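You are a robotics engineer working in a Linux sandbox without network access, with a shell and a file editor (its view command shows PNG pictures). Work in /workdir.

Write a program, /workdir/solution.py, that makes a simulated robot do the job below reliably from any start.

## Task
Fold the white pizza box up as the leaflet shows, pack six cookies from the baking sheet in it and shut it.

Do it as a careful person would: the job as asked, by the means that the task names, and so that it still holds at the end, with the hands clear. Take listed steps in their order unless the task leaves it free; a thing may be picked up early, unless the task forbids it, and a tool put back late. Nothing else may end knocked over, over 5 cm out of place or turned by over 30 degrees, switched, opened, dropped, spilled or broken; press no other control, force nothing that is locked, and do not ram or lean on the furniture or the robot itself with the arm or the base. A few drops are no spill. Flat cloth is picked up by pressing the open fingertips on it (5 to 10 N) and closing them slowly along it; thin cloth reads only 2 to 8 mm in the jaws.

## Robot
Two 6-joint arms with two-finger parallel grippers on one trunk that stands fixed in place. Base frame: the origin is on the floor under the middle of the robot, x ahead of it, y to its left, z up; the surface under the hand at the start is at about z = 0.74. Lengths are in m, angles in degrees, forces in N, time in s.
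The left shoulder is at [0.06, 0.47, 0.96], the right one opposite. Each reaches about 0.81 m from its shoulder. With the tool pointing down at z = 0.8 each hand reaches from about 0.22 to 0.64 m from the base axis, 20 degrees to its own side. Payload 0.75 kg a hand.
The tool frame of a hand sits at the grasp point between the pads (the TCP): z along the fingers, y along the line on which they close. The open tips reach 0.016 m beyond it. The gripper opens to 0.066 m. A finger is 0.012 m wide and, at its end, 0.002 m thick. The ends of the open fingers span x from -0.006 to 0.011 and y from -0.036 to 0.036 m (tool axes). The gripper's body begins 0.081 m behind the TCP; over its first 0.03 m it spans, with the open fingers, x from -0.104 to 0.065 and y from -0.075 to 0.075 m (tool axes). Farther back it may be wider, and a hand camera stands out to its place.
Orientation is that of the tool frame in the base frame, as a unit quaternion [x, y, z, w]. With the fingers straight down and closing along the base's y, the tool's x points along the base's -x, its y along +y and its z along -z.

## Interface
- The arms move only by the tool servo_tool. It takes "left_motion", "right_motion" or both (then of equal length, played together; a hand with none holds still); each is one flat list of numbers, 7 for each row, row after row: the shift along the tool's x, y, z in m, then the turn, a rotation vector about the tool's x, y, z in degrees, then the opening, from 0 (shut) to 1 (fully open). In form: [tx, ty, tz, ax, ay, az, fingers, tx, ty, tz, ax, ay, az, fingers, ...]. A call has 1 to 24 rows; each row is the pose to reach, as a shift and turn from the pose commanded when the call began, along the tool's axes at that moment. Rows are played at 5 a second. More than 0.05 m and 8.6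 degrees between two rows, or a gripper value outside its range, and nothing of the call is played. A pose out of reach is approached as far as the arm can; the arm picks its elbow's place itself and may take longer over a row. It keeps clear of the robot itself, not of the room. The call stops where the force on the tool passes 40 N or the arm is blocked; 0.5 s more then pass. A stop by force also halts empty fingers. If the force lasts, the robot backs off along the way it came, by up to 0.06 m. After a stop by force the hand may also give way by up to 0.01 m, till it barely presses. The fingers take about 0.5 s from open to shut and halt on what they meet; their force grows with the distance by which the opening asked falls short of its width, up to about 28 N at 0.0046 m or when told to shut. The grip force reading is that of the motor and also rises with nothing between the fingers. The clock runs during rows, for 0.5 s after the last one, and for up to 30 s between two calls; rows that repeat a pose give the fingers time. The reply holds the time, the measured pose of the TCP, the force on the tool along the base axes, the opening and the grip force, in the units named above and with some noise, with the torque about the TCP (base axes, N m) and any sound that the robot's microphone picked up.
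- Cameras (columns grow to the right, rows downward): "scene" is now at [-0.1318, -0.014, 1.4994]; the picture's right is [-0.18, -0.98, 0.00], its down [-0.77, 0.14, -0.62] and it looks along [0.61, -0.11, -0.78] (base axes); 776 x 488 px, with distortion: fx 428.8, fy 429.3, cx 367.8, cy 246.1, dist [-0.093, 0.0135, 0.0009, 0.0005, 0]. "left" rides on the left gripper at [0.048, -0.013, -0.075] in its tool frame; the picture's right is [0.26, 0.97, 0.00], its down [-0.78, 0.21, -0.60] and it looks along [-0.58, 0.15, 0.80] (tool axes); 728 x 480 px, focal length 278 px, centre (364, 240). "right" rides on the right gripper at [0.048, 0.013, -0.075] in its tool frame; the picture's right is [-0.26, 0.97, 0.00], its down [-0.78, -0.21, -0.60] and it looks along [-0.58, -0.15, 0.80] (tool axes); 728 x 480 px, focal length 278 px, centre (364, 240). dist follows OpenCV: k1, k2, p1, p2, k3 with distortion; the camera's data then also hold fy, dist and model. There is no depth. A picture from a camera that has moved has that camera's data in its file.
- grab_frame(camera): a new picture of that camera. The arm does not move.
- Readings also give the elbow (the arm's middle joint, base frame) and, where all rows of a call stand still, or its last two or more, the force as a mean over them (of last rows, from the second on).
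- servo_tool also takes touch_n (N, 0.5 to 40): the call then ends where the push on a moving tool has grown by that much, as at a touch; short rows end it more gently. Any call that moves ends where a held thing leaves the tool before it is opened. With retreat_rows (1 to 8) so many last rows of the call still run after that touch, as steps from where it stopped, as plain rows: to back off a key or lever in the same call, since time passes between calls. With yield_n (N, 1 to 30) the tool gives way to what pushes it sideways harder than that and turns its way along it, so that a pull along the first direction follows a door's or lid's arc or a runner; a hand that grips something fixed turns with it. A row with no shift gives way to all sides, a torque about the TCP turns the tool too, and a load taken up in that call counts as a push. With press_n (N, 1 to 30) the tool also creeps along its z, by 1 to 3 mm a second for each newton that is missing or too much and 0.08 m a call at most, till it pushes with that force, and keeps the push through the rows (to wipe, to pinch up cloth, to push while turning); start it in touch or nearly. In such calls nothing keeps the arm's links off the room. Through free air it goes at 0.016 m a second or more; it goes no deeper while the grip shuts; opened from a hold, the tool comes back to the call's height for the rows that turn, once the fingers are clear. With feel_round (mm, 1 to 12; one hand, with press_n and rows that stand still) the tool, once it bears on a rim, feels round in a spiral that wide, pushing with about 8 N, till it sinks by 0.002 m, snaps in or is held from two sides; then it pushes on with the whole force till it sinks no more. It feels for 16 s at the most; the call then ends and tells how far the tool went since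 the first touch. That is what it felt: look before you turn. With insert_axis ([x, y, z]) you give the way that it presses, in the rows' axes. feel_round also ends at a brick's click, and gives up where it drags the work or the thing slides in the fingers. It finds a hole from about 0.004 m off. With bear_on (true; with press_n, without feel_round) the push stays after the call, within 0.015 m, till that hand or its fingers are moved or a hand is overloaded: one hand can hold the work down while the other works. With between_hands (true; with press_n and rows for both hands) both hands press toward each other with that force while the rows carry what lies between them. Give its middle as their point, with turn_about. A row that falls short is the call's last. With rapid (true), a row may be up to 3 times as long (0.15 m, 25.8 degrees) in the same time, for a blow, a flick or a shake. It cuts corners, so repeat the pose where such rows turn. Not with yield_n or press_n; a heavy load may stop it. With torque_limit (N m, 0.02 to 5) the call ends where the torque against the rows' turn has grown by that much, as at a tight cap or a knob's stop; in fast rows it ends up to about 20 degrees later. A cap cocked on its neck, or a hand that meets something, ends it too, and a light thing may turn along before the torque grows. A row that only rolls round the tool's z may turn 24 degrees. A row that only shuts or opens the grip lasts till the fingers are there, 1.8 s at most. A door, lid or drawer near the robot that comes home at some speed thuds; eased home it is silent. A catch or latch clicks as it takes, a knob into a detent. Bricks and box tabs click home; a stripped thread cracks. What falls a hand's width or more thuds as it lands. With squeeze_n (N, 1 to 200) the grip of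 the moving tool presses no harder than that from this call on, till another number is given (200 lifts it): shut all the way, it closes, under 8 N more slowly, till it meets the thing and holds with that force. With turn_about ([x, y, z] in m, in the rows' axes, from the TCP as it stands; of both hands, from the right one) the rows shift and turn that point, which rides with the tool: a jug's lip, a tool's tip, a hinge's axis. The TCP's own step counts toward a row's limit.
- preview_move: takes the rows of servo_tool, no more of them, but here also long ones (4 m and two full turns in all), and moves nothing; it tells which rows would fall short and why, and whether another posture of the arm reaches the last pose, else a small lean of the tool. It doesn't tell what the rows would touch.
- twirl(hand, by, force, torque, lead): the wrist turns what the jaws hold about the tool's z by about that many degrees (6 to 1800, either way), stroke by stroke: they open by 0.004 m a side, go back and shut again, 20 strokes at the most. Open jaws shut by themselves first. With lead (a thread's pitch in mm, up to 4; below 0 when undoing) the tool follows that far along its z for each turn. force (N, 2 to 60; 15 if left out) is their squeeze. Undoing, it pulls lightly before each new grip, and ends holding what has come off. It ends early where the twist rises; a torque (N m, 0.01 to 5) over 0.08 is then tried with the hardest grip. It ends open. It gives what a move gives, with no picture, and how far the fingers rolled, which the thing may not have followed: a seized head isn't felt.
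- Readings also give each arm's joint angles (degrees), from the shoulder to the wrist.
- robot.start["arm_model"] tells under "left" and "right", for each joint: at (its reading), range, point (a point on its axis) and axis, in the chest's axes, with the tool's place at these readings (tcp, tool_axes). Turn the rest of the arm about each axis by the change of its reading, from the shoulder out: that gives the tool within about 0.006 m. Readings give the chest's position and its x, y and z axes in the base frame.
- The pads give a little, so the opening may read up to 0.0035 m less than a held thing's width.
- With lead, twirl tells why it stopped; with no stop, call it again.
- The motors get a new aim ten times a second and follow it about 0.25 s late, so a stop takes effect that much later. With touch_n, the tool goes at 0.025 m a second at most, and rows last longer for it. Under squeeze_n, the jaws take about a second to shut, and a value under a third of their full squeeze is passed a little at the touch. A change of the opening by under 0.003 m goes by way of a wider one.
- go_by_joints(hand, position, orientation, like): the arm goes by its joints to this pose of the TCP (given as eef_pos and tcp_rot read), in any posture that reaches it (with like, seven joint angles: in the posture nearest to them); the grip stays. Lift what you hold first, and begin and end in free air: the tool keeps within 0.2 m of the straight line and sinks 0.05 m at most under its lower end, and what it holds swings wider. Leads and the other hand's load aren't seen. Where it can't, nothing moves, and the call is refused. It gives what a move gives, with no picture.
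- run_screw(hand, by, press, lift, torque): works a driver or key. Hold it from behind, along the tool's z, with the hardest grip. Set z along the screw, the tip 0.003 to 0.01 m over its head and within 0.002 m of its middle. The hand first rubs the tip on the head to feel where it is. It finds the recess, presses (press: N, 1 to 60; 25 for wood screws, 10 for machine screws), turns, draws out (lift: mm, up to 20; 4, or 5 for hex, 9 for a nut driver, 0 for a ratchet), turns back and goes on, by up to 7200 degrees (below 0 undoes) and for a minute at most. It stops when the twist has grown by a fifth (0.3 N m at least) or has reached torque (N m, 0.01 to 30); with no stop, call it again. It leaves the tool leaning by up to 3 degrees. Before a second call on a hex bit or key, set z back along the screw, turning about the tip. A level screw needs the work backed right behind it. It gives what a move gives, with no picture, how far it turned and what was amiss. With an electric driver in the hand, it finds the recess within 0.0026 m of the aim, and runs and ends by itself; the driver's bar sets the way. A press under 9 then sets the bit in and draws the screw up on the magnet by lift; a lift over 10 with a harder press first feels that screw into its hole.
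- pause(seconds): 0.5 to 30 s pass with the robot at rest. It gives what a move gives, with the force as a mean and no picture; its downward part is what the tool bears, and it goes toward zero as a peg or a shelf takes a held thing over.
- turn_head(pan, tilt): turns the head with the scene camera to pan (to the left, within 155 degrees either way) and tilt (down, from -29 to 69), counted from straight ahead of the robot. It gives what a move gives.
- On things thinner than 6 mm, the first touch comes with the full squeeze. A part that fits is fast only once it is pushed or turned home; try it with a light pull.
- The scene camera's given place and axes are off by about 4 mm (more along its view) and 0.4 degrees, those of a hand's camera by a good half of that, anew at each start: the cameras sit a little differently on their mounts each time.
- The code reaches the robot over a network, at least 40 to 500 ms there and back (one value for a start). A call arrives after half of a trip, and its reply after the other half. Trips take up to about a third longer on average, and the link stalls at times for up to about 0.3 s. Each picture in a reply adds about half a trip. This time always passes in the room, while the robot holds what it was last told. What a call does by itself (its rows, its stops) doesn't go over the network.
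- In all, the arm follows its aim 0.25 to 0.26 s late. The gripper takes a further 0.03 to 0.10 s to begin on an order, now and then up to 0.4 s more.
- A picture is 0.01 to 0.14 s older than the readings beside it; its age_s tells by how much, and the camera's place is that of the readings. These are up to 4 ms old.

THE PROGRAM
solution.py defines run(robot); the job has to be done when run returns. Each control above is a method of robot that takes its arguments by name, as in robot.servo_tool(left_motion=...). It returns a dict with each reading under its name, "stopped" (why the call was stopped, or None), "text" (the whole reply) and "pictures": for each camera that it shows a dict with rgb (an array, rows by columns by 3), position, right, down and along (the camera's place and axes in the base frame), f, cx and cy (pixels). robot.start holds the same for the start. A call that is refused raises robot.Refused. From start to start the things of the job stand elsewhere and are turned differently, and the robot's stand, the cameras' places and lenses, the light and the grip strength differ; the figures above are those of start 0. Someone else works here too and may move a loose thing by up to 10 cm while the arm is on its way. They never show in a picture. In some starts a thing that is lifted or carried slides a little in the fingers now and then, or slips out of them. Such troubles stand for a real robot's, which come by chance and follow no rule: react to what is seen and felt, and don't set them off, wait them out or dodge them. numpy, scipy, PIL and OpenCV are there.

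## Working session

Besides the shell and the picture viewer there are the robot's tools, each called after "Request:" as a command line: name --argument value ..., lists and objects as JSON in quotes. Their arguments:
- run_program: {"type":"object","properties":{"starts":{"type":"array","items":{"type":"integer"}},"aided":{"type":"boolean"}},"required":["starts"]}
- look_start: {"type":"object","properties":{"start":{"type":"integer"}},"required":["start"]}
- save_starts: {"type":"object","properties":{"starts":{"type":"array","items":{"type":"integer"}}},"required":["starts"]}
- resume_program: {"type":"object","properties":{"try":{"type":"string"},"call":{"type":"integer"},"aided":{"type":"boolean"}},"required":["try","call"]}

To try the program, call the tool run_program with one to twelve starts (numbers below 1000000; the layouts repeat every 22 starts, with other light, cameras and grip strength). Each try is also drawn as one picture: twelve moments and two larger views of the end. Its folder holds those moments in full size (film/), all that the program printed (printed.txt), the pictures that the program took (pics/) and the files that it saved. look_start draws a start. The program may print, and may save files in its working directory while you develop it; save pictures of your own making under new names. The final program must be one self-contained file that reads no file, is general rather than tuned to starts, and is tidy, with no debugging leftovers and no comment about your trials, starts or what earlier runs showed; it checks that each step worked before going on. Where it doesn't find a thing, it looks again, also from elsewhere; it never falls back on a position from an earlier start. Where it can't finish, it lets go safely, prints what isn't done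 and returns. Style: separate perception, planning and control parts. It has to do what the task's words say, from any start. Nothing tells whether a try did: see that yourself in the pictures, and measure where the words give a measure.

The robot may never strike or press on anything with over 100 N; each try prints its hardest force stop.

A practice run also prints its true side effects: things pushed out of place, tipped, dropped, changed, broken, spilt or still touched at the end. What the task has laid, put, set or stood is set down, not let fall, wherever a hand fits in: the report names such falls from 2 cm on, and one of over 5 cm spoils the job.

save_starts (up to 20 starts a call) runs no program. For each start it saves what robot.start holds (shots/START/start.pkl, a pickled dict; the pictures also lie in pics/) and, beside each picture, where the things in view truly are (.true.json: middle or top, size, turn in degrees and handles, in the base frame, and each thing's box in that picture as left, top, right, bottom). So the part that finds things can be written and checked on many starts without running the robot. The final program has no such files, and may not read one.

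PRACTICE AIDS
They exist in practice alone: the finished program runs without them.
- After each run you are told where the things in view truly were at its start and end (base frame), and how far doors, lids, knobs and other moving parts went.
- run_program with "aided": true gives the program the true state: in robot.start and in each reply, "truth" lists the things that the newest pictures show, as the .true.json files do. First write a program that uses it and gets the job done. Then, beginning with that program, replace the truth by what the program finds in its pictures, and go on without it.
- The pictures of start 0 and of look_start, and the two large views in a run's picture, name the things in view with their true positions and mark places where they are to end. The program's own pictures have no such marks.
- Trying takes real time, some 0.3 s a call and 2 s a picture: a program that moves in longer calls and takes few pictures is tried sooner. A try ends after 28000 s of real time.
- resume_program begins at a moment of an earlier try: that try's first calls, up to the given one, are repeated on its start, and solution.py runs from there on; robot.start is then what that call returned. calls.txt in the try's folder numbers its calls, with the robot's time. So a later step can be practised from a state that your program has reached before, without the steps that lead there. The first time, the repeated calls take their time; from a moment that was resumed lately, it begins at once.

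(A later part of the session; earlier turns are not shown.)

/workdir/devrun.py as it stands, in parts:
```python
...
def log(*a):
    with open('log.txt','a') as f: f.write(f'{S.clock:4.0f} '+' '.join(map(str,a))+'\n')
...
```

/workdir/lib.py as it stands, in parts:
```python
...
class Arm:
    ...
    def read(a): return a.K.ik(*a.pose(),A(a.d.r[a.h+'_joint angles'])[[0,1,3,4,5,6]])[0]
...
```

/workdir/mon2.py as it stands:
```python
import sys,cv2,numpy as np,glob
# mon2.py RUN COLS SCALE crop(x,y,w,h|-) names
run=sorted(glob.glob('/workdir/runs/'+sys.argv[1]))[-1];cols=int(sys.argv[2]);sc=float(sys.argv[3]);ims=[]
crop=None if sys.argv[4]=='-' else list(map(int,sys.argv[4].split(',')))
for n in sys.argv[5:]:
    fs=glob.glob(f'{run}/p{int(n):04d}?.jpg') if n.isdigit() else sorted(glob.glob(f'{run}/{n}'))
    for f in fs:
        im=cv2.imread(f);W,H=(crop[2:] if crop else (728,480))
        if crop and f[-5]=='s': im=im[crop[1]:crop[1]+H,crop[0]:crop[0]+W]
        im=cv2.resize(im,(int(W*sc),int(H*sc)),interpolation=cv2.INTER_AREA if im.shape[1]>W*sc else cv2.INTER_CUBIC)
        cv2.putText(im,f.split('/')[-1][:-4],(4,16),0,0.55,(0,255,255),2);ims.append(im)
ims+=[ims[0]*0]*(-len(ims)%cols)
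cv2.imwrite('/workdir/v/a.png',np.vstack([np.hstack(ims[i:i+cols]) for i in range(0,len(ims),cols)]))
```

View /workdir/runs/059_start4/film.png

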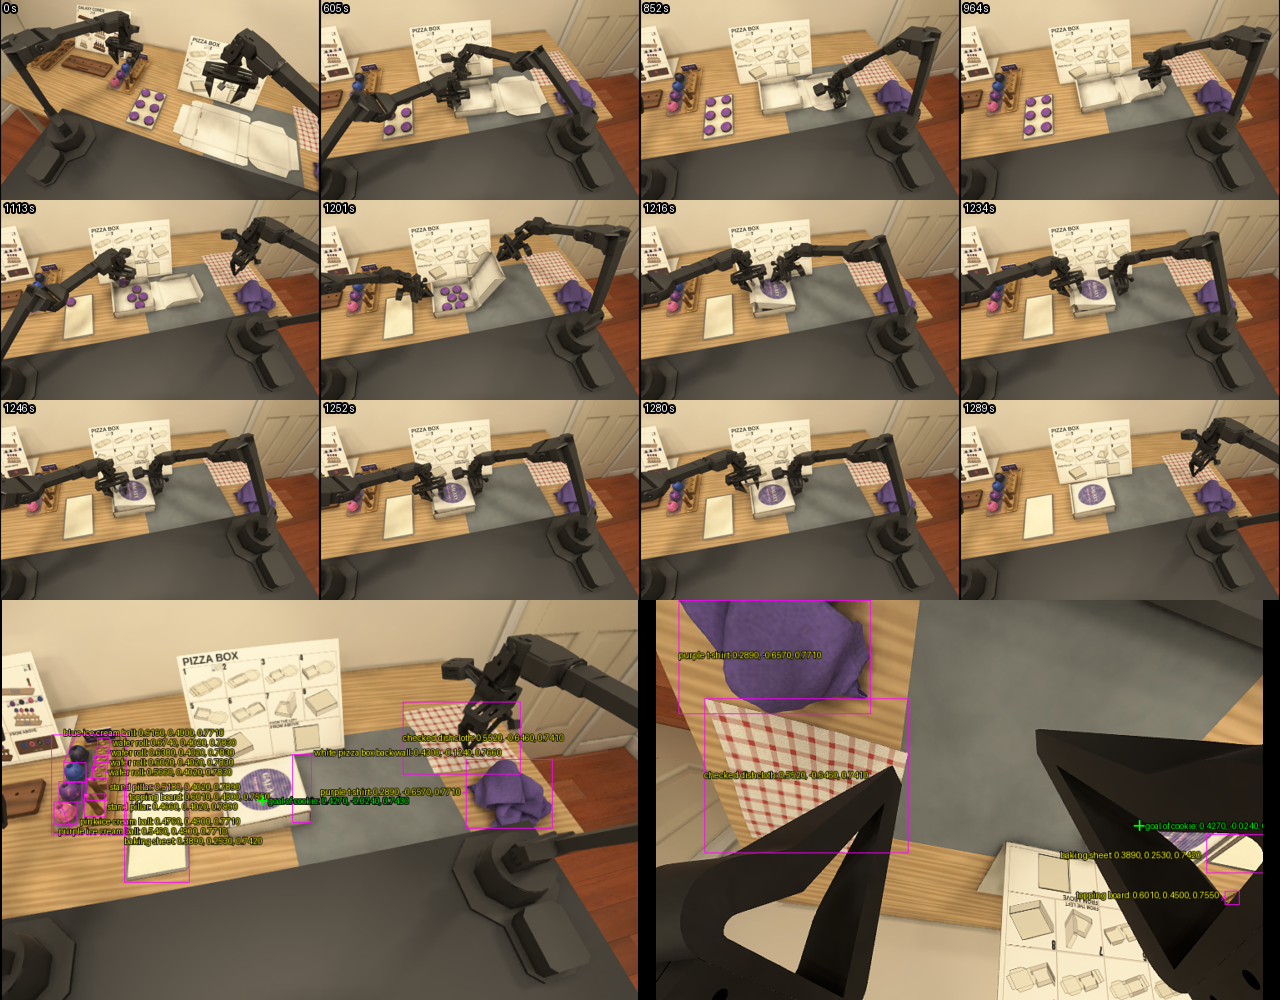

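```bash
cd /workdir; awk '/## folding the left side/{f=1} f' runs/059_start14/log.txt | head -52 | cut -c1-120
```

```text
  85 ## folding the left side up
  85  plan lever r (ls,0,-1) c1
  93  look#52r m0.85 (367,-183,148)[-1 1 0] | [-1 -0 0][-0.0 -0.1 0.0]
  96     L w65.4 t-2.5 B[-15.0 6.1] A[52.3 3.1] F[-2 -5 2] g0 
  97     L w65.4 t-2.6 B[-14.7 6.2] A[52.6 3.2] F[-3 -5 1] g0 
  98     L w64.8 t-2.7 B[-15.2 1.8] A[51.5 -1.4] F[-5 -9 19] g0 
  99     L w64.8 t-2.6 B[-15.0 1.7] A[51.7 -1.4] F[-7 -8 23] g0 
  99   seat rise 0.3 F23
 100     L w62.0 t-2.6 B[-12.6 1.5] A[51.4 -1.4] F[2 1 23] g7 #58 a0.0 d4
 102     L w61.8 t-2.4 B[-12.6 1.5] A[51.1 -1.2] F[4 3 21] g12 #60 a0.2 d4
 107     L w37.9 t15.0 B[-10.9 1.4] A[27.6 11.7] F[-1 1 27] g0 #62 a0.1 d4
 109     L w66.0 t0.3 B[-14.3 3.6] A[53.7 3.9] F[-2 -4 1] g0 
 110  look#66r m0.85 (372,-184,148)[-1 1 -0] ls=-0/0 | [-1 -0 0][0.0 -0.0 0.0]
 113     L w66.0 t-3.0 B[-17.4 5.5] A[50.5 1.9] F[-2 -5 2] g0 
 114     L w66.0 t-2.7 B[-14.1 6.3] A[53.8 3.1] F[-2 -5 2] g0 
 115     L w65.9 t-2.4 B[-13.8 1.5] A[54.0 -1.4] F[-0 -2 20] g0 
 116     L w65.9 t-2.4 B[-13.8 1.5] A[54.1 -1.4] F[-0 1 22] g0 
 116   seat rise -0.0 F22
 118     L w61.8 t-2.5 B[-13.0 1.6] A[50.7 -1.3] F[2 3 22] g6 #72 a0.1 d3
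 119     L w61.3 t-2.2 B[-13.0 1.7] A[50.3 -0.8] F[6 6 18] g12 #74 a0.5 d3
 124     L w37.6 t15.3 B[-13.0 1.6] A[25.2 12.1] F[-2 0 28] g0 #76 a0.1 d3
 126     L w65.7 t0.5 B[-14.7 1.9] A[53.0 2.4] F[-3 -4 1] g0 
 128  look#80r m0.86 (377,-185,148)[-1 1 -0] ls=0/0 | [-0 -0 0][0.0 -0.0 0.0]
 130     L w65.7 t-1.6 B[-14.3 6.5] A[53.3 4.6] F[-3 -4 1] g0 
 131     L w65.7 t-1.9 B[-15.0 6.5] A[52.7 4.3] F[-3 -6 0] g0 
 132     L w65.8 t-2.2 B[-15.8 1.6] A[52.0 -1.0] F[-5 -10 21] g0 
 133     L w65.8 t-2.3 B[-15.7 1.5] A[52.0 -1.1] F[-5 -8 23] g0 
 133   seat rise 0.1 F23
 135     L w63.9 t-2.4 B[-15.6 1.4] A[50.2 -1.4] F[-1 -4 27] g9 #86 a0.1 d3
 136     L w63.7 t-2.0 B[-15.6 1.4] A[50.0 -0.9] F[3 2 24] g13 #88 a0.6 d3
 141     L w38.2 t14.7 B[-13.8 1.4] A[25.1 11.6] F[-4 -2 31] g0 #90 a0.1 d3
 143     L w66.0 t1.2 B[-14.4 3.5] A[53.6 4.9] F[-3 -4 1] g0 
 145  look#94r m0.85 (385,-185,147)[-1 2 0] ls=0/0 | [-1 -0 0][0.0 -0.0 0.0]
 147     L w66.0 t-3.0 B[-13.5 8.1] A[54.4 4.5] F[-2 -4 2] g0 
 148     L w66.0 t-3.5 B[-14.8 5.8] A[53.1 1.7] F[-3 -4 2] g0 
 149     L w65.1 t-3.1 B[-14.0 2.3] A[53.0 -1.4] F[-5 -8 20] g0 
 150     L w65.6 t-3.0 B[-14.3 2.1] A[53.2 -1.4] F[-4 -7 20] g0 
 150   seat rise 0.8 F20
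 152     L w57.6 t-2.8 B[-8.3 1.4] A[51.2 -1.5] F[0 -2 20] g9 #100 a0.2 d4
 153     L w57.8 t-2.8 B[-8.4 1.5] A[51.3 -1.4] F[5 3 20] g12 #102 a0.2 d4
 158     L w37.7 t15.4 B[-7.3 1.1] A[31.0 11.6] F[1 2 26] g0 #104 a0.1 d4
 161     L w66.1 t-0.4 B[-16.2 3.5] A[51.9 3.0] F[-3 -5 1] g0 
 162  look#108r m0.85 (387,-186,147)[-2 2 0] ls=-0/0 | [-0 0 0][-0.0 -0.0 -0.0]
 164     L w66.1 t-2.6 B[-15.9 5.8] A[52.1 2.6] F[-3 -6 2] g0 
 165     L w66.1 t-2.6 B[-15.0 6.5] A[53.0 3.5] F[-2 -3 2] g0 
 166     L w65.0 t-2.6 B[-14.4 1.5] A[52.5 -1.6] F[-4 -6 22] g0 
 168     L w65.0 t-2.6 B[-14.4 1.4] A[52.5 -1.7] F[-4 -7 26] g0 
 168   seat rise 0.0 F26
 169     L w62.7 t-2.6 B[-13.1 1.4] A[51.5 -1.5] F[1 -0 25] g7 #114 a0.1 d3
 171     L w62.1 t-2.6 B[-12.8 1.4] A[51.2 -1.5] F[0 -1 25] g12 #116 a0.1 d3
 176     L w38.7 t14.7 B[-12.2 1.4] A[27.1 11.7] F[-5 -2 31] g0 #118 a0.1 d4
 178     L w65.9 t0.6 B[-15.4 2.3] A[52.5 3.0] F[-3 -4 2] g0 
```

```bash
cd /workdir; cat > t31.py <<'E'
import re,glob,sys
for f in sorted(glob.glob(f'runs/{sys.argv[1]}/log.txt')):
    L=open(f).read().split('\n');plan='';out=[]
    for i,l in enumerate(L):
        if 'plan lever' in l: plan=' '.join(l.split()[3:5])
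        if 'seat rise' in l and ' L ' in L[i-1]:
            rows=[x for x in L[i+1:i+4] if ' L ' in x]
            g=lambda x,k:re.search(k,x).group(1) if re.search(k,x) else '?'
            lk=[x for x in L[i:i+8] if 'look#' in x]
            out.append(f"{plan:18s} t{g(L[i-1],r' t(\S+)')} "+' | '.join(f"w{g(x,r' w(\S+)')} A{g(x,r'A\[\S+ (\S+)\]')} F{g(x,r'F\[(.*?)\]')} a{g(x,r' a(\S+)')}" for x in rows[1:])+' '+(g(lk[0],r'(\(.*?\))')+g(lk[0],r'((?:ls|rs|llw|rlw|lf)=\S+) \|') if lk else ''))
    print(f);print('\n'.join(out[:7]))
E
python3 t31.py '059*'; python3 mon2.py 059_start14 2 0.9 - 60 62
```

```text
runs/059_start0/log.txt
r (rs,0,1)         t-2.2 w59.6 A-0.7 F7 3 22 a0.5 | w53.5 A16.8 F1 1 22 a4.8 (436,-228,200)rs=4/4
r (ls,0,-1)        t-2.5 w60.7 A-0.3 F9 5 18 a1.4 | w59.2 A18.8 F9 4 23 a24.7 (400,-238,179)ls=6/6
r (llw,0.052,-1)   t-2.3 w59.5 A0.0 F8 2 19 a1.5 | w38.7 A10.3 F-1 0 27 a0.5 (341,-113,180)llw=2/0
r (llw,0.052,-1)   t-2.2 w60.5 A0.2 F9 2 17 a2.5 | w58.5 A16.7 F10 3 19 a26.6 (345,-115,181)llw=8/7
r (lf,0,-1)        t-2.8 w62.5 A-2.5 F4 -4 28 a0.6 | w60.5 A15.0 F4 -3 23 a26.5 (362,-126,181)lf=8/7
r (rlw,0,1)        t-2.5 w59.3 A-1.1 F8 3 25 a1.0 | w57.5 A14.5 F8 4 29 a24.1 (433,-117,179)rlw=8/8
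runs/059_start10/log.txt
r (ls,0,-1)        t-2.4 w62.8 A-0.4 F9 5 18 a1.0 | w41.3 A12.8 F0 1 23 a4.7 (423,-240,148)?
r (rs,0,1)         t-2.6 w56.9 A0.2 F6 5 17 a0.5 | w55.5 A19.1 F5 5 24 a23.4 (419,-240,148)?
runs/059_start12/log.txt
r (rs,0,1)         t-2.6 w60.0 A-0.8 F6 7 25 a0.1 | w38.5 A12.8 F-3 -1 21 a0.1 (421,-82,182)rs=0/0
r (rs,0,1)         t-2.4 w59.0 A-0.2 F7 8 23 a0.2 | w38.0 A13.1 F-3 -3 20 a0.1 (423,-80,182)rs=0/0
r (rs,0,1)         t-1.7 w61.0 A0.1 F4 4 19 a0.5 | w38.9 A13.2 F-1 -1 20 a0.8 (423,-79,182)rs=1/1
r (rs,0,1)         t-2.7 w57.0 A-0.7 F7 7 24 a0.8 | w55.8 A19.0 F10 9 27 a24.4 (433,-77,181)rs=6/6
r (ls,0,-1)        t-2.5 w60.4 A-0.9 F6 3 21 a0.9 | w38.6 A12.0 F-3 -2 34 a0.1 (355,-113,180)ls=0/0
r (ls,0,-1)        t-2.5 w59.8 A0.2 F10 7 18 a1.8 | w38.3 A12.2 F-2 -3 30 a0.1 (359,-110,180)ls=0/0
r (ls,0,-1)        t-1.9 w62.4 A-0.2 F7 4 20 a1.1 | w38.3 A11.9 F-3 -1 30 a0.1 (365,-107,180)ls=-0/0
runs/059_start14/log.txt
r (ls,0,-1)        t-2.6 w61.8 A-1.2 F4 3 21 a0.2 | w37.9 A11.7 F-1 1 27 a0.1 (372,-184,148)ls=-0/0
r (ls,0,-1)        t-2.4 w61.3 A-0.8 F6 6 18 a0.5 | w37.6 A12.1 F-2 0 28 a0.1 (377,-185,148)ls=0/0
r (ls,0,-1)        t-2.3 w63.7 A-0.9 F3 2 24 a0.6 | w38.2 A11.6 F-4 -2 31 a0.1 (385,-185,147)ls=0/0
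r (ls,0,-1)        t-3.0 w57.8 A-1.4 F5 3 20 a0.2 | w37.7 A11.6 F1 2 26 a0.1 (387,-186,147)ls=-0/0
r (ls,0,-1)        t-2.6 w62.1 A-1.5 F0 -1 25 a0.1 | w38.7 A11.7 F-5 -2 31 a0.1 (393,-187,147)ls=0/0
r (ls,0,-1)        t-2.3 w63.8 A-0.0 F6 5 17 a1.4 | w37.7 A12.0 F0 1 23 a0.1 (399,-189,147)ls=-0/0
r (ls,0,-1)        t-1.5 w63.0 A0.4 F5 3 21 a0.9 | w39.3 A12.0 F-3 -2 31 a0.8 (403,-188,147)ls=1/1
runs/059_start21/log.txt
r (ls,0,-1)        t-2.6 w61.7 A-1.4 F4 4 19 a0.2 | w59.9 A18.2 F4 5 23 a23.8 (389,-202,147)ls=5/5
r (rs,0,1)         t-2.5 w58.2 A-0.9 F4 6 20 a0.7 | w56.9 A18.1 F4 3 20 a23.6 (388,-206,146)rs=6/6
runs/059_start4/log.txt
r (ls,0,-1)        t-2.6 w61.5 A-1.2 F8 6 18 a0.9 | w59.8 A18.2 F8 5 25 a24.3 (377,-118,177)ls=5/6
r (rs,0,1)         t-2.3 w60.0 A-0.6 F5 7 23 a0.5 | w58.1 A18.5 F6 7 27 a24.3 (435,-122,179)ls=85/80
r (llw,0.052,-1)   t-2.7 w61.6 A-1.7 F10 3 15 a0.7 | w39.1 A8.9 F-2 -2 28 a0.4 (407,-88,180)llw=1/0
r (llw,0.052,-1)   t-3.3 w57.3 A-1.5 F9 2 16 a1.1 | w38.1 A8.7 F-1 0 28 a0.4 (411,-86,180)llw=1/0
r (llw,0.052,-1)   t-2.4 w63.9 A-0.6 F9 2 18 a2.6 | w39.9 A9.1 F-5 -1 33 a3.5 (421,-85,180)llw=4/3
r (lf,0,-1)        t-2.2 w62.6 A-2.4 F4 -8 25 a0.6 | w60.4 A15.5 F3 -6 26 a27.1 (432,-82,178)?
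r (rlw,0,1)        t-2.2 w57.1 A-1.2 F6 2 23 a0.9 | w39.2 A10.3 F-1 -0 15 a0.2 (435,-71,179)rlw=1/0
runs/059_start9/log.txt
r (ls,0.04,-1)     t-2.5 w59.6 A-0.1 F8 3 20 a1.1 | w58.2 A18.4 F8 3 25 a23.7 (383,-254,189)ls=5/5
r (rs,0,1)         t-2.4 w60.7 A-0.9 F6 4 23 a0.7 | w38.5 A13.7 F-3 -2 15 a3.9 (429,-259,171)rs=3/3
r (llw,0.052,-1)   t-2.3 w58.7 A0.3 F8 4 16 a1.5 | w56.6 A16.1 F8 3 18 a24.3 (391,-178,162)llw=8/6
r (lf,0,-1)        t-2.2 w62.5 A-1.3 F6 -6 24 a0.3 | w56.5 A15.9 F7 -2 15 a24.5 (404,-169,162)lf=6/6
r (rlw,0,1)        t-2.2 w58.8 A-0.9 F8 1 24 a1.8 | w38.7 A9.9 F-2 -1 13 a0.6 (457,-193,170)rlw=1/1
r (rlw,0,1)        t-2.0 w57.3 A-1.3 F8 1 25 a1.3 | w55.9 A15.0 F10 1 28 a24.9 (459,-192,171)rlw=7/6
```

View /workdir/v/a.png

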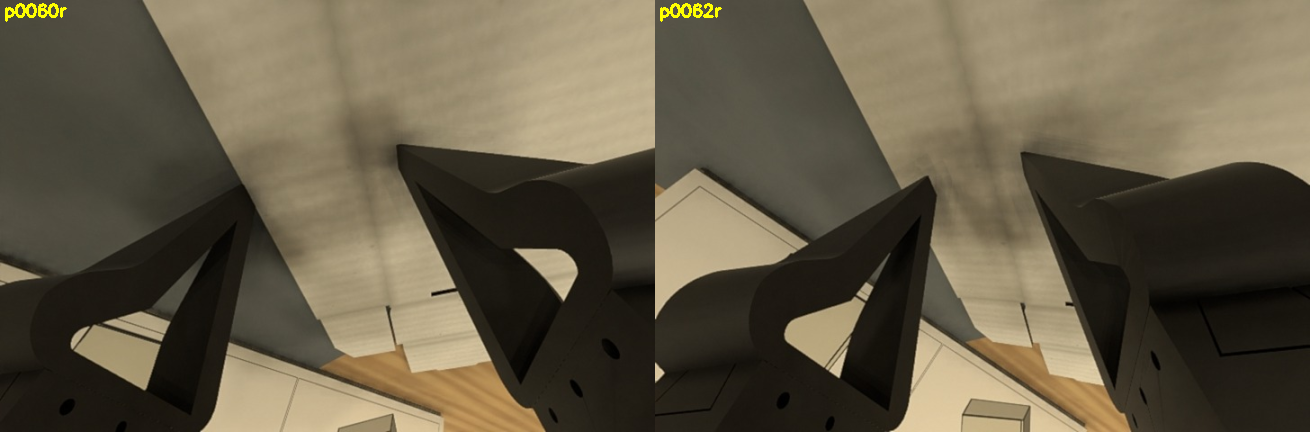

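```bash
cd /workdir; for s in 4 21 12; do echo == $s; awk '/> roll_front/{f++} f==1' runs/059_start$s/log.txt | awk '/##/{exit} 1' | grep -v "L w" | head -27 | sed -E 's/stopped in //; s/\(the readings.*//; s/ +/ /g' | cut -c1-135; done
```

```text
== 4
 549 > roll_front
 549 plan wall r (rs,0.055,1,-3,25) c2
 557 look#299r m0.74 (386,-137,176)[-2 -3 -0] | [1 -0 1][-0.2 -0.2 -0.1]
 561 shut r 2.0
 563 #303 r [98 57 21] e [-1 -1 -0] F [-1 -4 8] w2 (388,-134,176) fw=43 ls=80 rs=92
 563 look#305 m0.78 (386,-136,176)[-2 -2 -0] | 
 563 plan roll l (0,0.05,1,0) c1
 568 #307 l [52 -190 61] e [0 1 -2] F [-1 1 1] w12 (388,-134,176) fw=43 wt=1 iw=1 rs=92
 568 look#310l m0.73 (386,-137,176)[-2 -3 -0] | [-1 1 -0][0.3 -0.3 -0.1]
 573 #312 l [48 -118 82] e [-3 -4 0] F [3 -5 2] w30 (388,-134,176) fw=87 wt=4 iw=3 rs=92
 575 #315 l [48 -99 67] e [-3 1 4] F [3 -6 5] w60 (388,-134,176) fw=91 wt=29 iw=14 rs=92
 578 #318 l [48 -85 43] e [-3 3 4] F [2 -4 7] w60 (388,-134,176) fw=91 wt=65 iw=20 rs=92
 579 #321 l [56 -86 27] e [6 3 0] F [2 -2 5] w48 (387,-134,176) fw=90 wt=70 iw=49 rs=92
 582 #324 l [58 -89 19] e [7 2 -3] F [6 -5 4] w27 (387,-134,176) fw=88 wt=78 iw=71 rs=92
 584 #327 l [57 -97 19] e [3 -0 -4] F [6 -6 0] w9 (389,-137,175) fw=90 wt=71 iw=109 rs=92
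 587 #330 l [59 -97 19] e [2 0 -1] F [4 0 -3] w9 (390,-138,174) fw=90 wt=71 iw=109 rs=92
 588 #333 r [97 58 22] e [-1 1 -0] F [-2 -1 -4] w2 (389,-139,174) fw=90 wt=71 iw=109 rs=92
 591 #336 r [110 80 59] e [1 -1 1] F [-2 -3 -2] w55 (402,-132,175) fw=90 wt=71 iw=109 rs=92
 591 look#339r m0.77 (401,-136,175)[-1 -4 0] wt=91/71 iw=89/109 rfe=94/90 | [1 0 -1][-0.4 -0.1 0.1]
 591 plan lock r (-0.07,30,15,1) c1
 595 #341 r [-65 -85 69] e [2 4 -2] F [4 3 1] w0 (405,-131,176) fw=90 wt=71 iw=110 ls=88 rs=91
 595 look#344r m0.75 (404,-135,176)[-1 -4 -0] wt=91/71 iw=89/110 rfe=94/90 | 
 598 #346 r [-71 -93 59] e [-1 -2 3] F [5 4 0] w0 (405,-131,176) fw=90 wt=71 iw=110 ls=88 rs=91
 600 #349 r [-69 -92 53] e [0 -0 -3] F [-5 -5 0] w0 (405,-131,176) fw=90 wt=71 iw=110 ls=88 rs=91
 601 #352 r [-69 -91 52] e [0 0 1] F [-0 1 11] w0 (405,-131,176) fw=90 wt=71 iw=109 ls=88 rs=91
 603 #355 r [-69 -92 52] e [0 -0 1] F [2 2 18] w0 (405,-131,176) fw=90 wt=71 iw=109 ls=88 rs=91
 605 #358 r [-69 -91 51] e [0 0 -0] F [4 3 24] w0 (405,-131,176) fw=90 wt=79 iw=102 ls=89 rs=89
== 21
 522 > roll_front
 522 plan wall r (ls,0.055,1,-3,25) c2
 530 look#287r m0.74 (327,-170,181)[-1 1 1] | [0 0 1][-0.1 -0.1 0.2]
 534 shut r 2.1
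 535 #292 r [-96 52 22] e [0 -2 1] F [4 1 17] w2 (327,-172,181) fw=42 ls=92 rs=79
 535 look#294 m0.71 (327,-171,181)[-0 1 -0] | 
 535 plan roll l (0,0.05,1,0) c1
 540 #296 l [56 -194 58] e [4 3 -3] F [1 -1 1] w12 (328,-172,181) fw=42 wt=1 iw=1 ls=92
 540 look#299l m0.71 (327,-171,181)[-1 1 -0] | [0 2 -1][0.2 -0.2 0.1]
 545 #301 l [50 -123 84] e [-1 -6 2] F [2 -6 2] w30 (328,-172,181) fw=84 wt=4 iw=3 ls=92 rs=79
 547 #304 l [48 -100 67] e [-3 3 4] F [3 -6 5] w60 (328,-172,181) fw=91 wt=29 iw=14 ls=92 rs=79
 549 #307 l [49 -89 41] e [-2 3 2] F [1 -3 6] w61 (328,-172,181) fw=89 wt=40 iw=52 ls=92 rs=81
 550 #310 l [49 -91 29] e [-2 1 2] F [0 -3 5] w48 (328,-172,181) fw=88 wt=33 iw=87 ls=92 rs=83
 552 #313 l [57 -90 26] e [6 4 3] F [1 -2 7] w28 (328,-171,181) fw=89 wt=33 iw=107 ls=92 rs=84
 554 #316 l [56 -95 22] e [5 2 -0] F [0 -0 7] w19 (328,-170,181) fw=90 wt=44 iw=117 ls=92 rs=86
 556 #319 l [58 -99 18] e [5 -3 -2] F [3 -4 8] w9 (328,-170,180) fw=91 wt=57 iw=122 ls=92 rs=88
 558 #322 r [-96 51 22] e [0 -3 -0] F [1 -2 0] w2 (328,-170,180) fw=91 wt=58 iw=121 ls=92 rs=88
 560 #325 r [-96 72 57] e [-2 4 -1] F [-5 -2 -4] w55 (328,-170,180) fw=91 wt=59 iw=120 ls=92 rs=88
 560 look#328r m0.76 (325,-169,181)[-3 1 1] wt=90/59 iw=88/120 BAD | [-0 0 0][-0.1 -0.1 0.2]
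 560 plan lock r (-0.08,20,25,1) c1
 567 #331 r [-75 -98 72] e [1 -0 1] F [0 -0 2] w0 (328,-170,180) fw=90 wt=60 iw=120 ls=92 rs=88
 567 look#334r m0.68 (326,-169,181)[-2 1 1] wt=91/60 iw=89/120 rfe=95/90 BAD | [-2 1 0][0.0 -0.1 0.0]
 570 #336 r [-76 -99 56] e [1 -1 0] F [5 4 1] w0 (328,-170,180) fw=90 wt=60 iw=120 ls=92 rs=88
 571 #339 r [-77 -99 56] e [-0 -1 0] F [2 1 1] w0 (328,-170,180) fw=90 wt=60 iw=120 ls=92 rs=88
 572 #342 r [-77 -99 54] e [-0 -1 3] F [-3 -3 15] w0 (328,-170,180) fw=90 wt=60 iw=120 ls=92 rs=88
 574 #345 r [-77 -99 54] e [-0 -1 3] F [1 1 21] w0 (328,-170,180) fw=90 wt=60 iw=119 ls=92 rs=88
 575 #348 r [-77 -99 54] e [-1 -1 3] F [-1 -2 29] w0 (328,-170,180) fw=90 wt=61 iw=118 ls=92 rs=88
== 12
 855 > roll_front
 855 plan wall r (ls,0.055,1,-3,25) c2
 869 look#447r m0.77 (357,-171,179)[-4 3 1] | [0 0 1][-0.1 -0.1 0.1]
 875 shut r 1.8
 877 #452 r [-93 51 22] e [-1 0 1] F [-3 -1 15] w2 (361,-175,179) fw=44 ls=92 rs=80
 877 look#454 m0.73 (358,-172,179)[-3 3 -0] | 
 877 plan roll l (4,0.05,1,0) c4
 883 #456 l [58 -195 61] e [5 1 -3] F [-1 -0 1] w12 (361,-175,179) fw=44 wt=1 iw=1 ls=92
 883 look#459l m0.70 (358,-172,179)[-3 3 0] | [-1 1 0][0.2 0.0 -0.2]
 890 #461 l [48 -122 84] e [-5 -3 2] F [3 -5 1] w30 (361,-175,179) fw=88 wt=4 iw=3 ls=92 rs=80
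 893 #464 l [48 -103 67] e [-5 1 4] F [2 -6 6] w61 (361,-175,179) fw=91 wt=30 iw=14 ls=92 rs=80
 896 #467 l [50 -92 45] e [-3 2 6] F [0 -4 6] w61 (361,-175,179) fw=91 wt=62 iw=20 ls=92 rs=84
 899 #470 l [70 -87 24] e [16 6 -3] F [3 -3 6] w48 (361,-175,179) fw=88 wt=77 iw=45 ls=92 rs=89
 903 #473 l [63 -95 20] e [6 1 -2] F [5 -4 3] w28 (362,-176,178) fw=88 wt=91 iw=57 ls=92 rs=89
 906 #476 l [62 -97 20] e [3 1 -2] F [5 -5 2] w18 (364,-174,177) fw=89 wt=93 iw=68 ls=92 rs=90
 909 #479 l [62 -97 20] e [2 0 0] F [4 -1 6] w18 (364,-174,177) fw=89 wt=92 iw=69 ls=92 rs=89
 912 #482 l [51 -95 24] e [-9 -3 -0] F [-4 10 -2] w37 (364,-174,177) fw=87 wt=83 iw=54 ls=92 rs=89
 914 #485 l [51 -95 19] e [-9 -3 2] F [-1 1 4] w36 (364,-174,177) fw=87 wt=83 iw=60 ls=92 rs=89
 917 #488 l [59 -94 14] e [-0 -2 -3] F [0 0 2] w37 (364,-174,177) fw=88 wt=84 iw=61 ls=92 rs=89
 920 #491 l [61 -97 16] e [2 1 -2] F [3 -5 -1] w19 (363,-174,177) fw=89 wt=86 iw=78 ls=92 rs=89
 923 #494 l [61 -97 16] e [0 -0 -0] F [3 -5 -0] w19 (363,-174,177) fw=89 wt=84 iw=80 ls=92 rs=89
 925 shut l 18.1
 927 #498 l [60 -92 27] e [2 -0 3] F [-5 9 -1] w36 (363,-174,177) fw=86 wt=72 iw=59 ls=92 rs=88
 930 #501 l [59 -90 17] e [0 1 0] F [5 -4 3] w36 (363,-174,177) fw=86 wt=73 iw=67 ls=92 rs=88
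 932 #504 l [59 -91 16] e [0 1 -0] F [4 -4 3] w36 (363,-174,177) fw=86 wt=74 iw=68 ls=92 rs=88
 935 #507 l [59 -99 15] e [-0 -2 -2] F [4 -5 -2] w15 (363,-173,177) fw=89 wt=76 iw=93 ls=92 rs=89
 938 #510 l [59 -99 15] e [-0 -0 0] F [3 -5 -0] w15 (363,-173,177) fw=89 wt=75 iw=95 ls=92 rs=89
```

```bash
cd /workdir; f() { awk '/> roll_front/{f++} f=='$2 runs/059_start$1/log.txt | awk '/##/{exit} 1' | grep -v "L w" | sed -n "$3p" | sed -E 's/stopped in //; s/\(the readings.*//; s/ +/ /g; s/\|.*//' | cut -c1-125; }; echo 21; f 21 1 28,36; echo 4; f 4 1 28,33; echo 10; f 10 1 2,2;  f 10 1 7,19;echo 0; f 0 1 2,2; f 0 1 10,16; echo 9;  f 9 1 2,2; f 9 1 10,20; python3 mon2.py 059_start12 3 0.6 - 465 468 471 474 477 495
```

```text
21
 577 #351 l [58 -99 18] e [-0 0 -0] F [0 1 -0] w20 (328,-170,180) fw=90 wt=74 iw=95 ls=88 rs=88
 579 #354 l [58 -98 18] e [-0 0 0] F [-1 6 0] w35 (328,-170,180) fw=90 wt=74 iw=95 ls=89 rs=89
 581 #357 r [-81 -33 80] e [-2 3 -1] F [-7 -4 -3] w0 (327,-168,180) fw=88 wt=63 iw=91 ls=88 rs=88
 584 #360 l [54 -94 67] e [-7 -10 -11] F [0 1 -3] w46 (330,-158,179) fw=52 wt=40 iw=70 ls=80 rs=80
 584 look#363l m0.57 (330,-157,179)[0 1 -0] fw=51/52 wt=50/40 iw=61/70 rs=92/80 rfe=98/86 ls=85/80 BAD 
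4
 607 SOUND heard: click, click
 607 #361 l [58 -96 20] e [-12 -5 1] F [2 -2 -0] w20 (405,-131,176) fw=90 wt=83 iw=96 ls=89 rs=89
 609 #364 l [57 -96 20] e [-0 0 0] F [-1 2 -1] w35 (405,-131,176) fw=90 wt=84 iw=95 ls=89 rs=89
 611 #367 r [-71 -32 84] e [-2 -0 3] F [-7 -4 -2] w0 (405,-131,176) fw=89 wt=85 iw=94 ls=89 rs=89
 614 #370 l [59 -98 81] e [1 -1 1] F [0 0 -2] w47 (405,-131,176) fw=89 wt=85 iw=94 ls=89 rs=89
 614 look#373l m0.71 (403,-134,176)[-2 -3 0] fw=88/89 wt=91/85 iw=88/94 rfe=94/90 
10
 548 plan wall r (ls,0.055,1,-3,25) c2
 562 plan roll l (8,0.05,1,0) c8
 567 #302 l [48 -218 43] e [-0 -1 -4] F [-1 1 2] w12 (348,-199,179) fw=32 wt=1 iw=1 ls=92
 567 look#305l m0.74 (351,-188,179)[3 11 0] BAD 
 572 #307 l [44 -131 84] e [-3 -4 2] F [3 -6 1] w30 (347,-199,179) fw=84 wt=5 iw=4 ls=92 rs=80
 574 #310 l [44 -105 72] e [-3 7 9] F [3 -5 5] w60 (347,-199,179) fw=91 wt=27 iw=14 ls=92 rs=80
 576 #313 l [46 -102 40] e [-1 -1 1] F [2 -5 5] w60 (347,-199,179) fw=88 wt=64 iw=25 ls=92 rs=84
 578 #316 l [46 -102 29] e [-1 -1 2] F [2 -7 10] w47 (347,-199,179) fw=83 wt=86 iw=29 ls=92 rs=90
 580 STOP row 5 (left hand): the held thing left the tool; the commanded pose is now the measured one
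 580 #319 l [47 -102 21] e [-0 1 -1] F [-4 10 2] w31 (347,-198,179) fw=87 wt=80 iw=64 ls=92 rs=89
 581 #322 l [49 -102 26] e [0 -0 4] F [3 -5 -3] w28 (347,-198,178) fw=87 wt=79 iw=60 ls=92 rs=89
 582 #325 l [47 -108 29] e [-0 3 7] F [-6 12 -5] w14 (348,-201,179) fw=89 wt=85 iw=79 ls=92 rs=89
 584 #328 l [48 -108 25] e [-1 1 6] F [5 -7 4] w14 (349,-200,179) fw=89 wt=84 iw=80 ls=92 rs=89
 586 #331 l [49 -101 26] e [-0 2 2] F [-4 10 -1] w36 (348,-200,178) fw=86 wt=71 iw=58 ls=92 rs=87
0
 509 plan wall r (ls,0.055,1,-3,25) c2
 533 #281 l [49 -115 81] e [-2 -2 -1] F [2 -6 2] w30 (346,-170,180) fw=87 wt=4 iw=3 ls=92 rs=80
 535 #284 l [48 -97 68] e [-3 1 6] F [3 -6 5] w60 (346,-170,180) fw=91 wt=27 iw=14 ls=92 rs=80
 537 #287 l [49 -84 42] e [-2 3 3] F [1 -3 6] w61 (346,-170,180) fw=90 wt=62 iw=22 ls=92 rs=84
 539 #290 l [50 -87 31] e [-1 1 4] F [1 -3 10] w48 (346,-170,180) fw=82 wt=87 iw=26 ls=92 rs=90
 541 STOP row 5 (left hand): the held thing left the tool; the commanded pose is now the measured one
 541 #293 l [49 -89 21] e [-1 1 -1] F [-3 5 4] w26 (345,-170,180) fw=87 wt=80 iw=62 ls=92 rs=89
 542 STOP row 2 (left hand): the held thing left the tool; the commanded pose is now the measured one
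9
 615 plan wall r (ls,0.055,1,-3,25) c2
 644 #303 l [41 -121 80] e [-5 -5 -2] F [3 -6 0] w30 (359,-191,182) fw=85 wt=5 iw=4 ls=92 rs=80
 647 #306 l [42 -100 70] e [-4 2 7] F [3 -7 5] w60 (359,-191,182) fw=91 wt=27 iw=14 ls=92 rs=80
 650 #309 l [45 -88 42] e [-2 3 3] F [2 -4 4] w60 (359,-191,182) fw=90 wt=64 iw=22 ls=92 rs=84
 653 #312 l [45 -91 32] e [-2 1 5] F [0 -5 9] w48 (359,-191,182) fw=83 wt=88 iw=26 ls=92 rs=90
 656 STOP row 5 (left hand): the held thing left the tool; the commanded pose is now the measured one
 656 #315 l [47 -91 20] e [1 2 -2] F [-4 11 1] w30 (358,-190,182) fw=87 wt=80 iw=66 ls=92 rs=89
 658 #318 l [46 -92 33] e [-0 2 11] F [5 -11 -1] w28 (358,-190,182) fw=87 wt=79 iw=63 ls=92 rs=89
 660 #321 l [47 -97 25] e [-1 3 4] F [-4 13 -4] w15 (360,-192,182) fw=89 wt=83 iw=83 ls=92 rs=89
 663 #324 l [47 -97 25] e [-0 2 5] F [1 -2 2] w15 (360,-192,182) fw=89 wt=82 iw=84 ls=92 rs=89
 666 #327 l [49 -90 25] e [-0 1 1] F [-4 11 -1] w36 (360,-190,181) fw=86 wt=70 iw=64 ls=92 rs=88
 668 #330 l [49 -93 14] e [-1 -2 -3] F [3 -5 3] w36 (360,-190,181) fw=87 wt=75 iw=74 ls=92 rs=88
```

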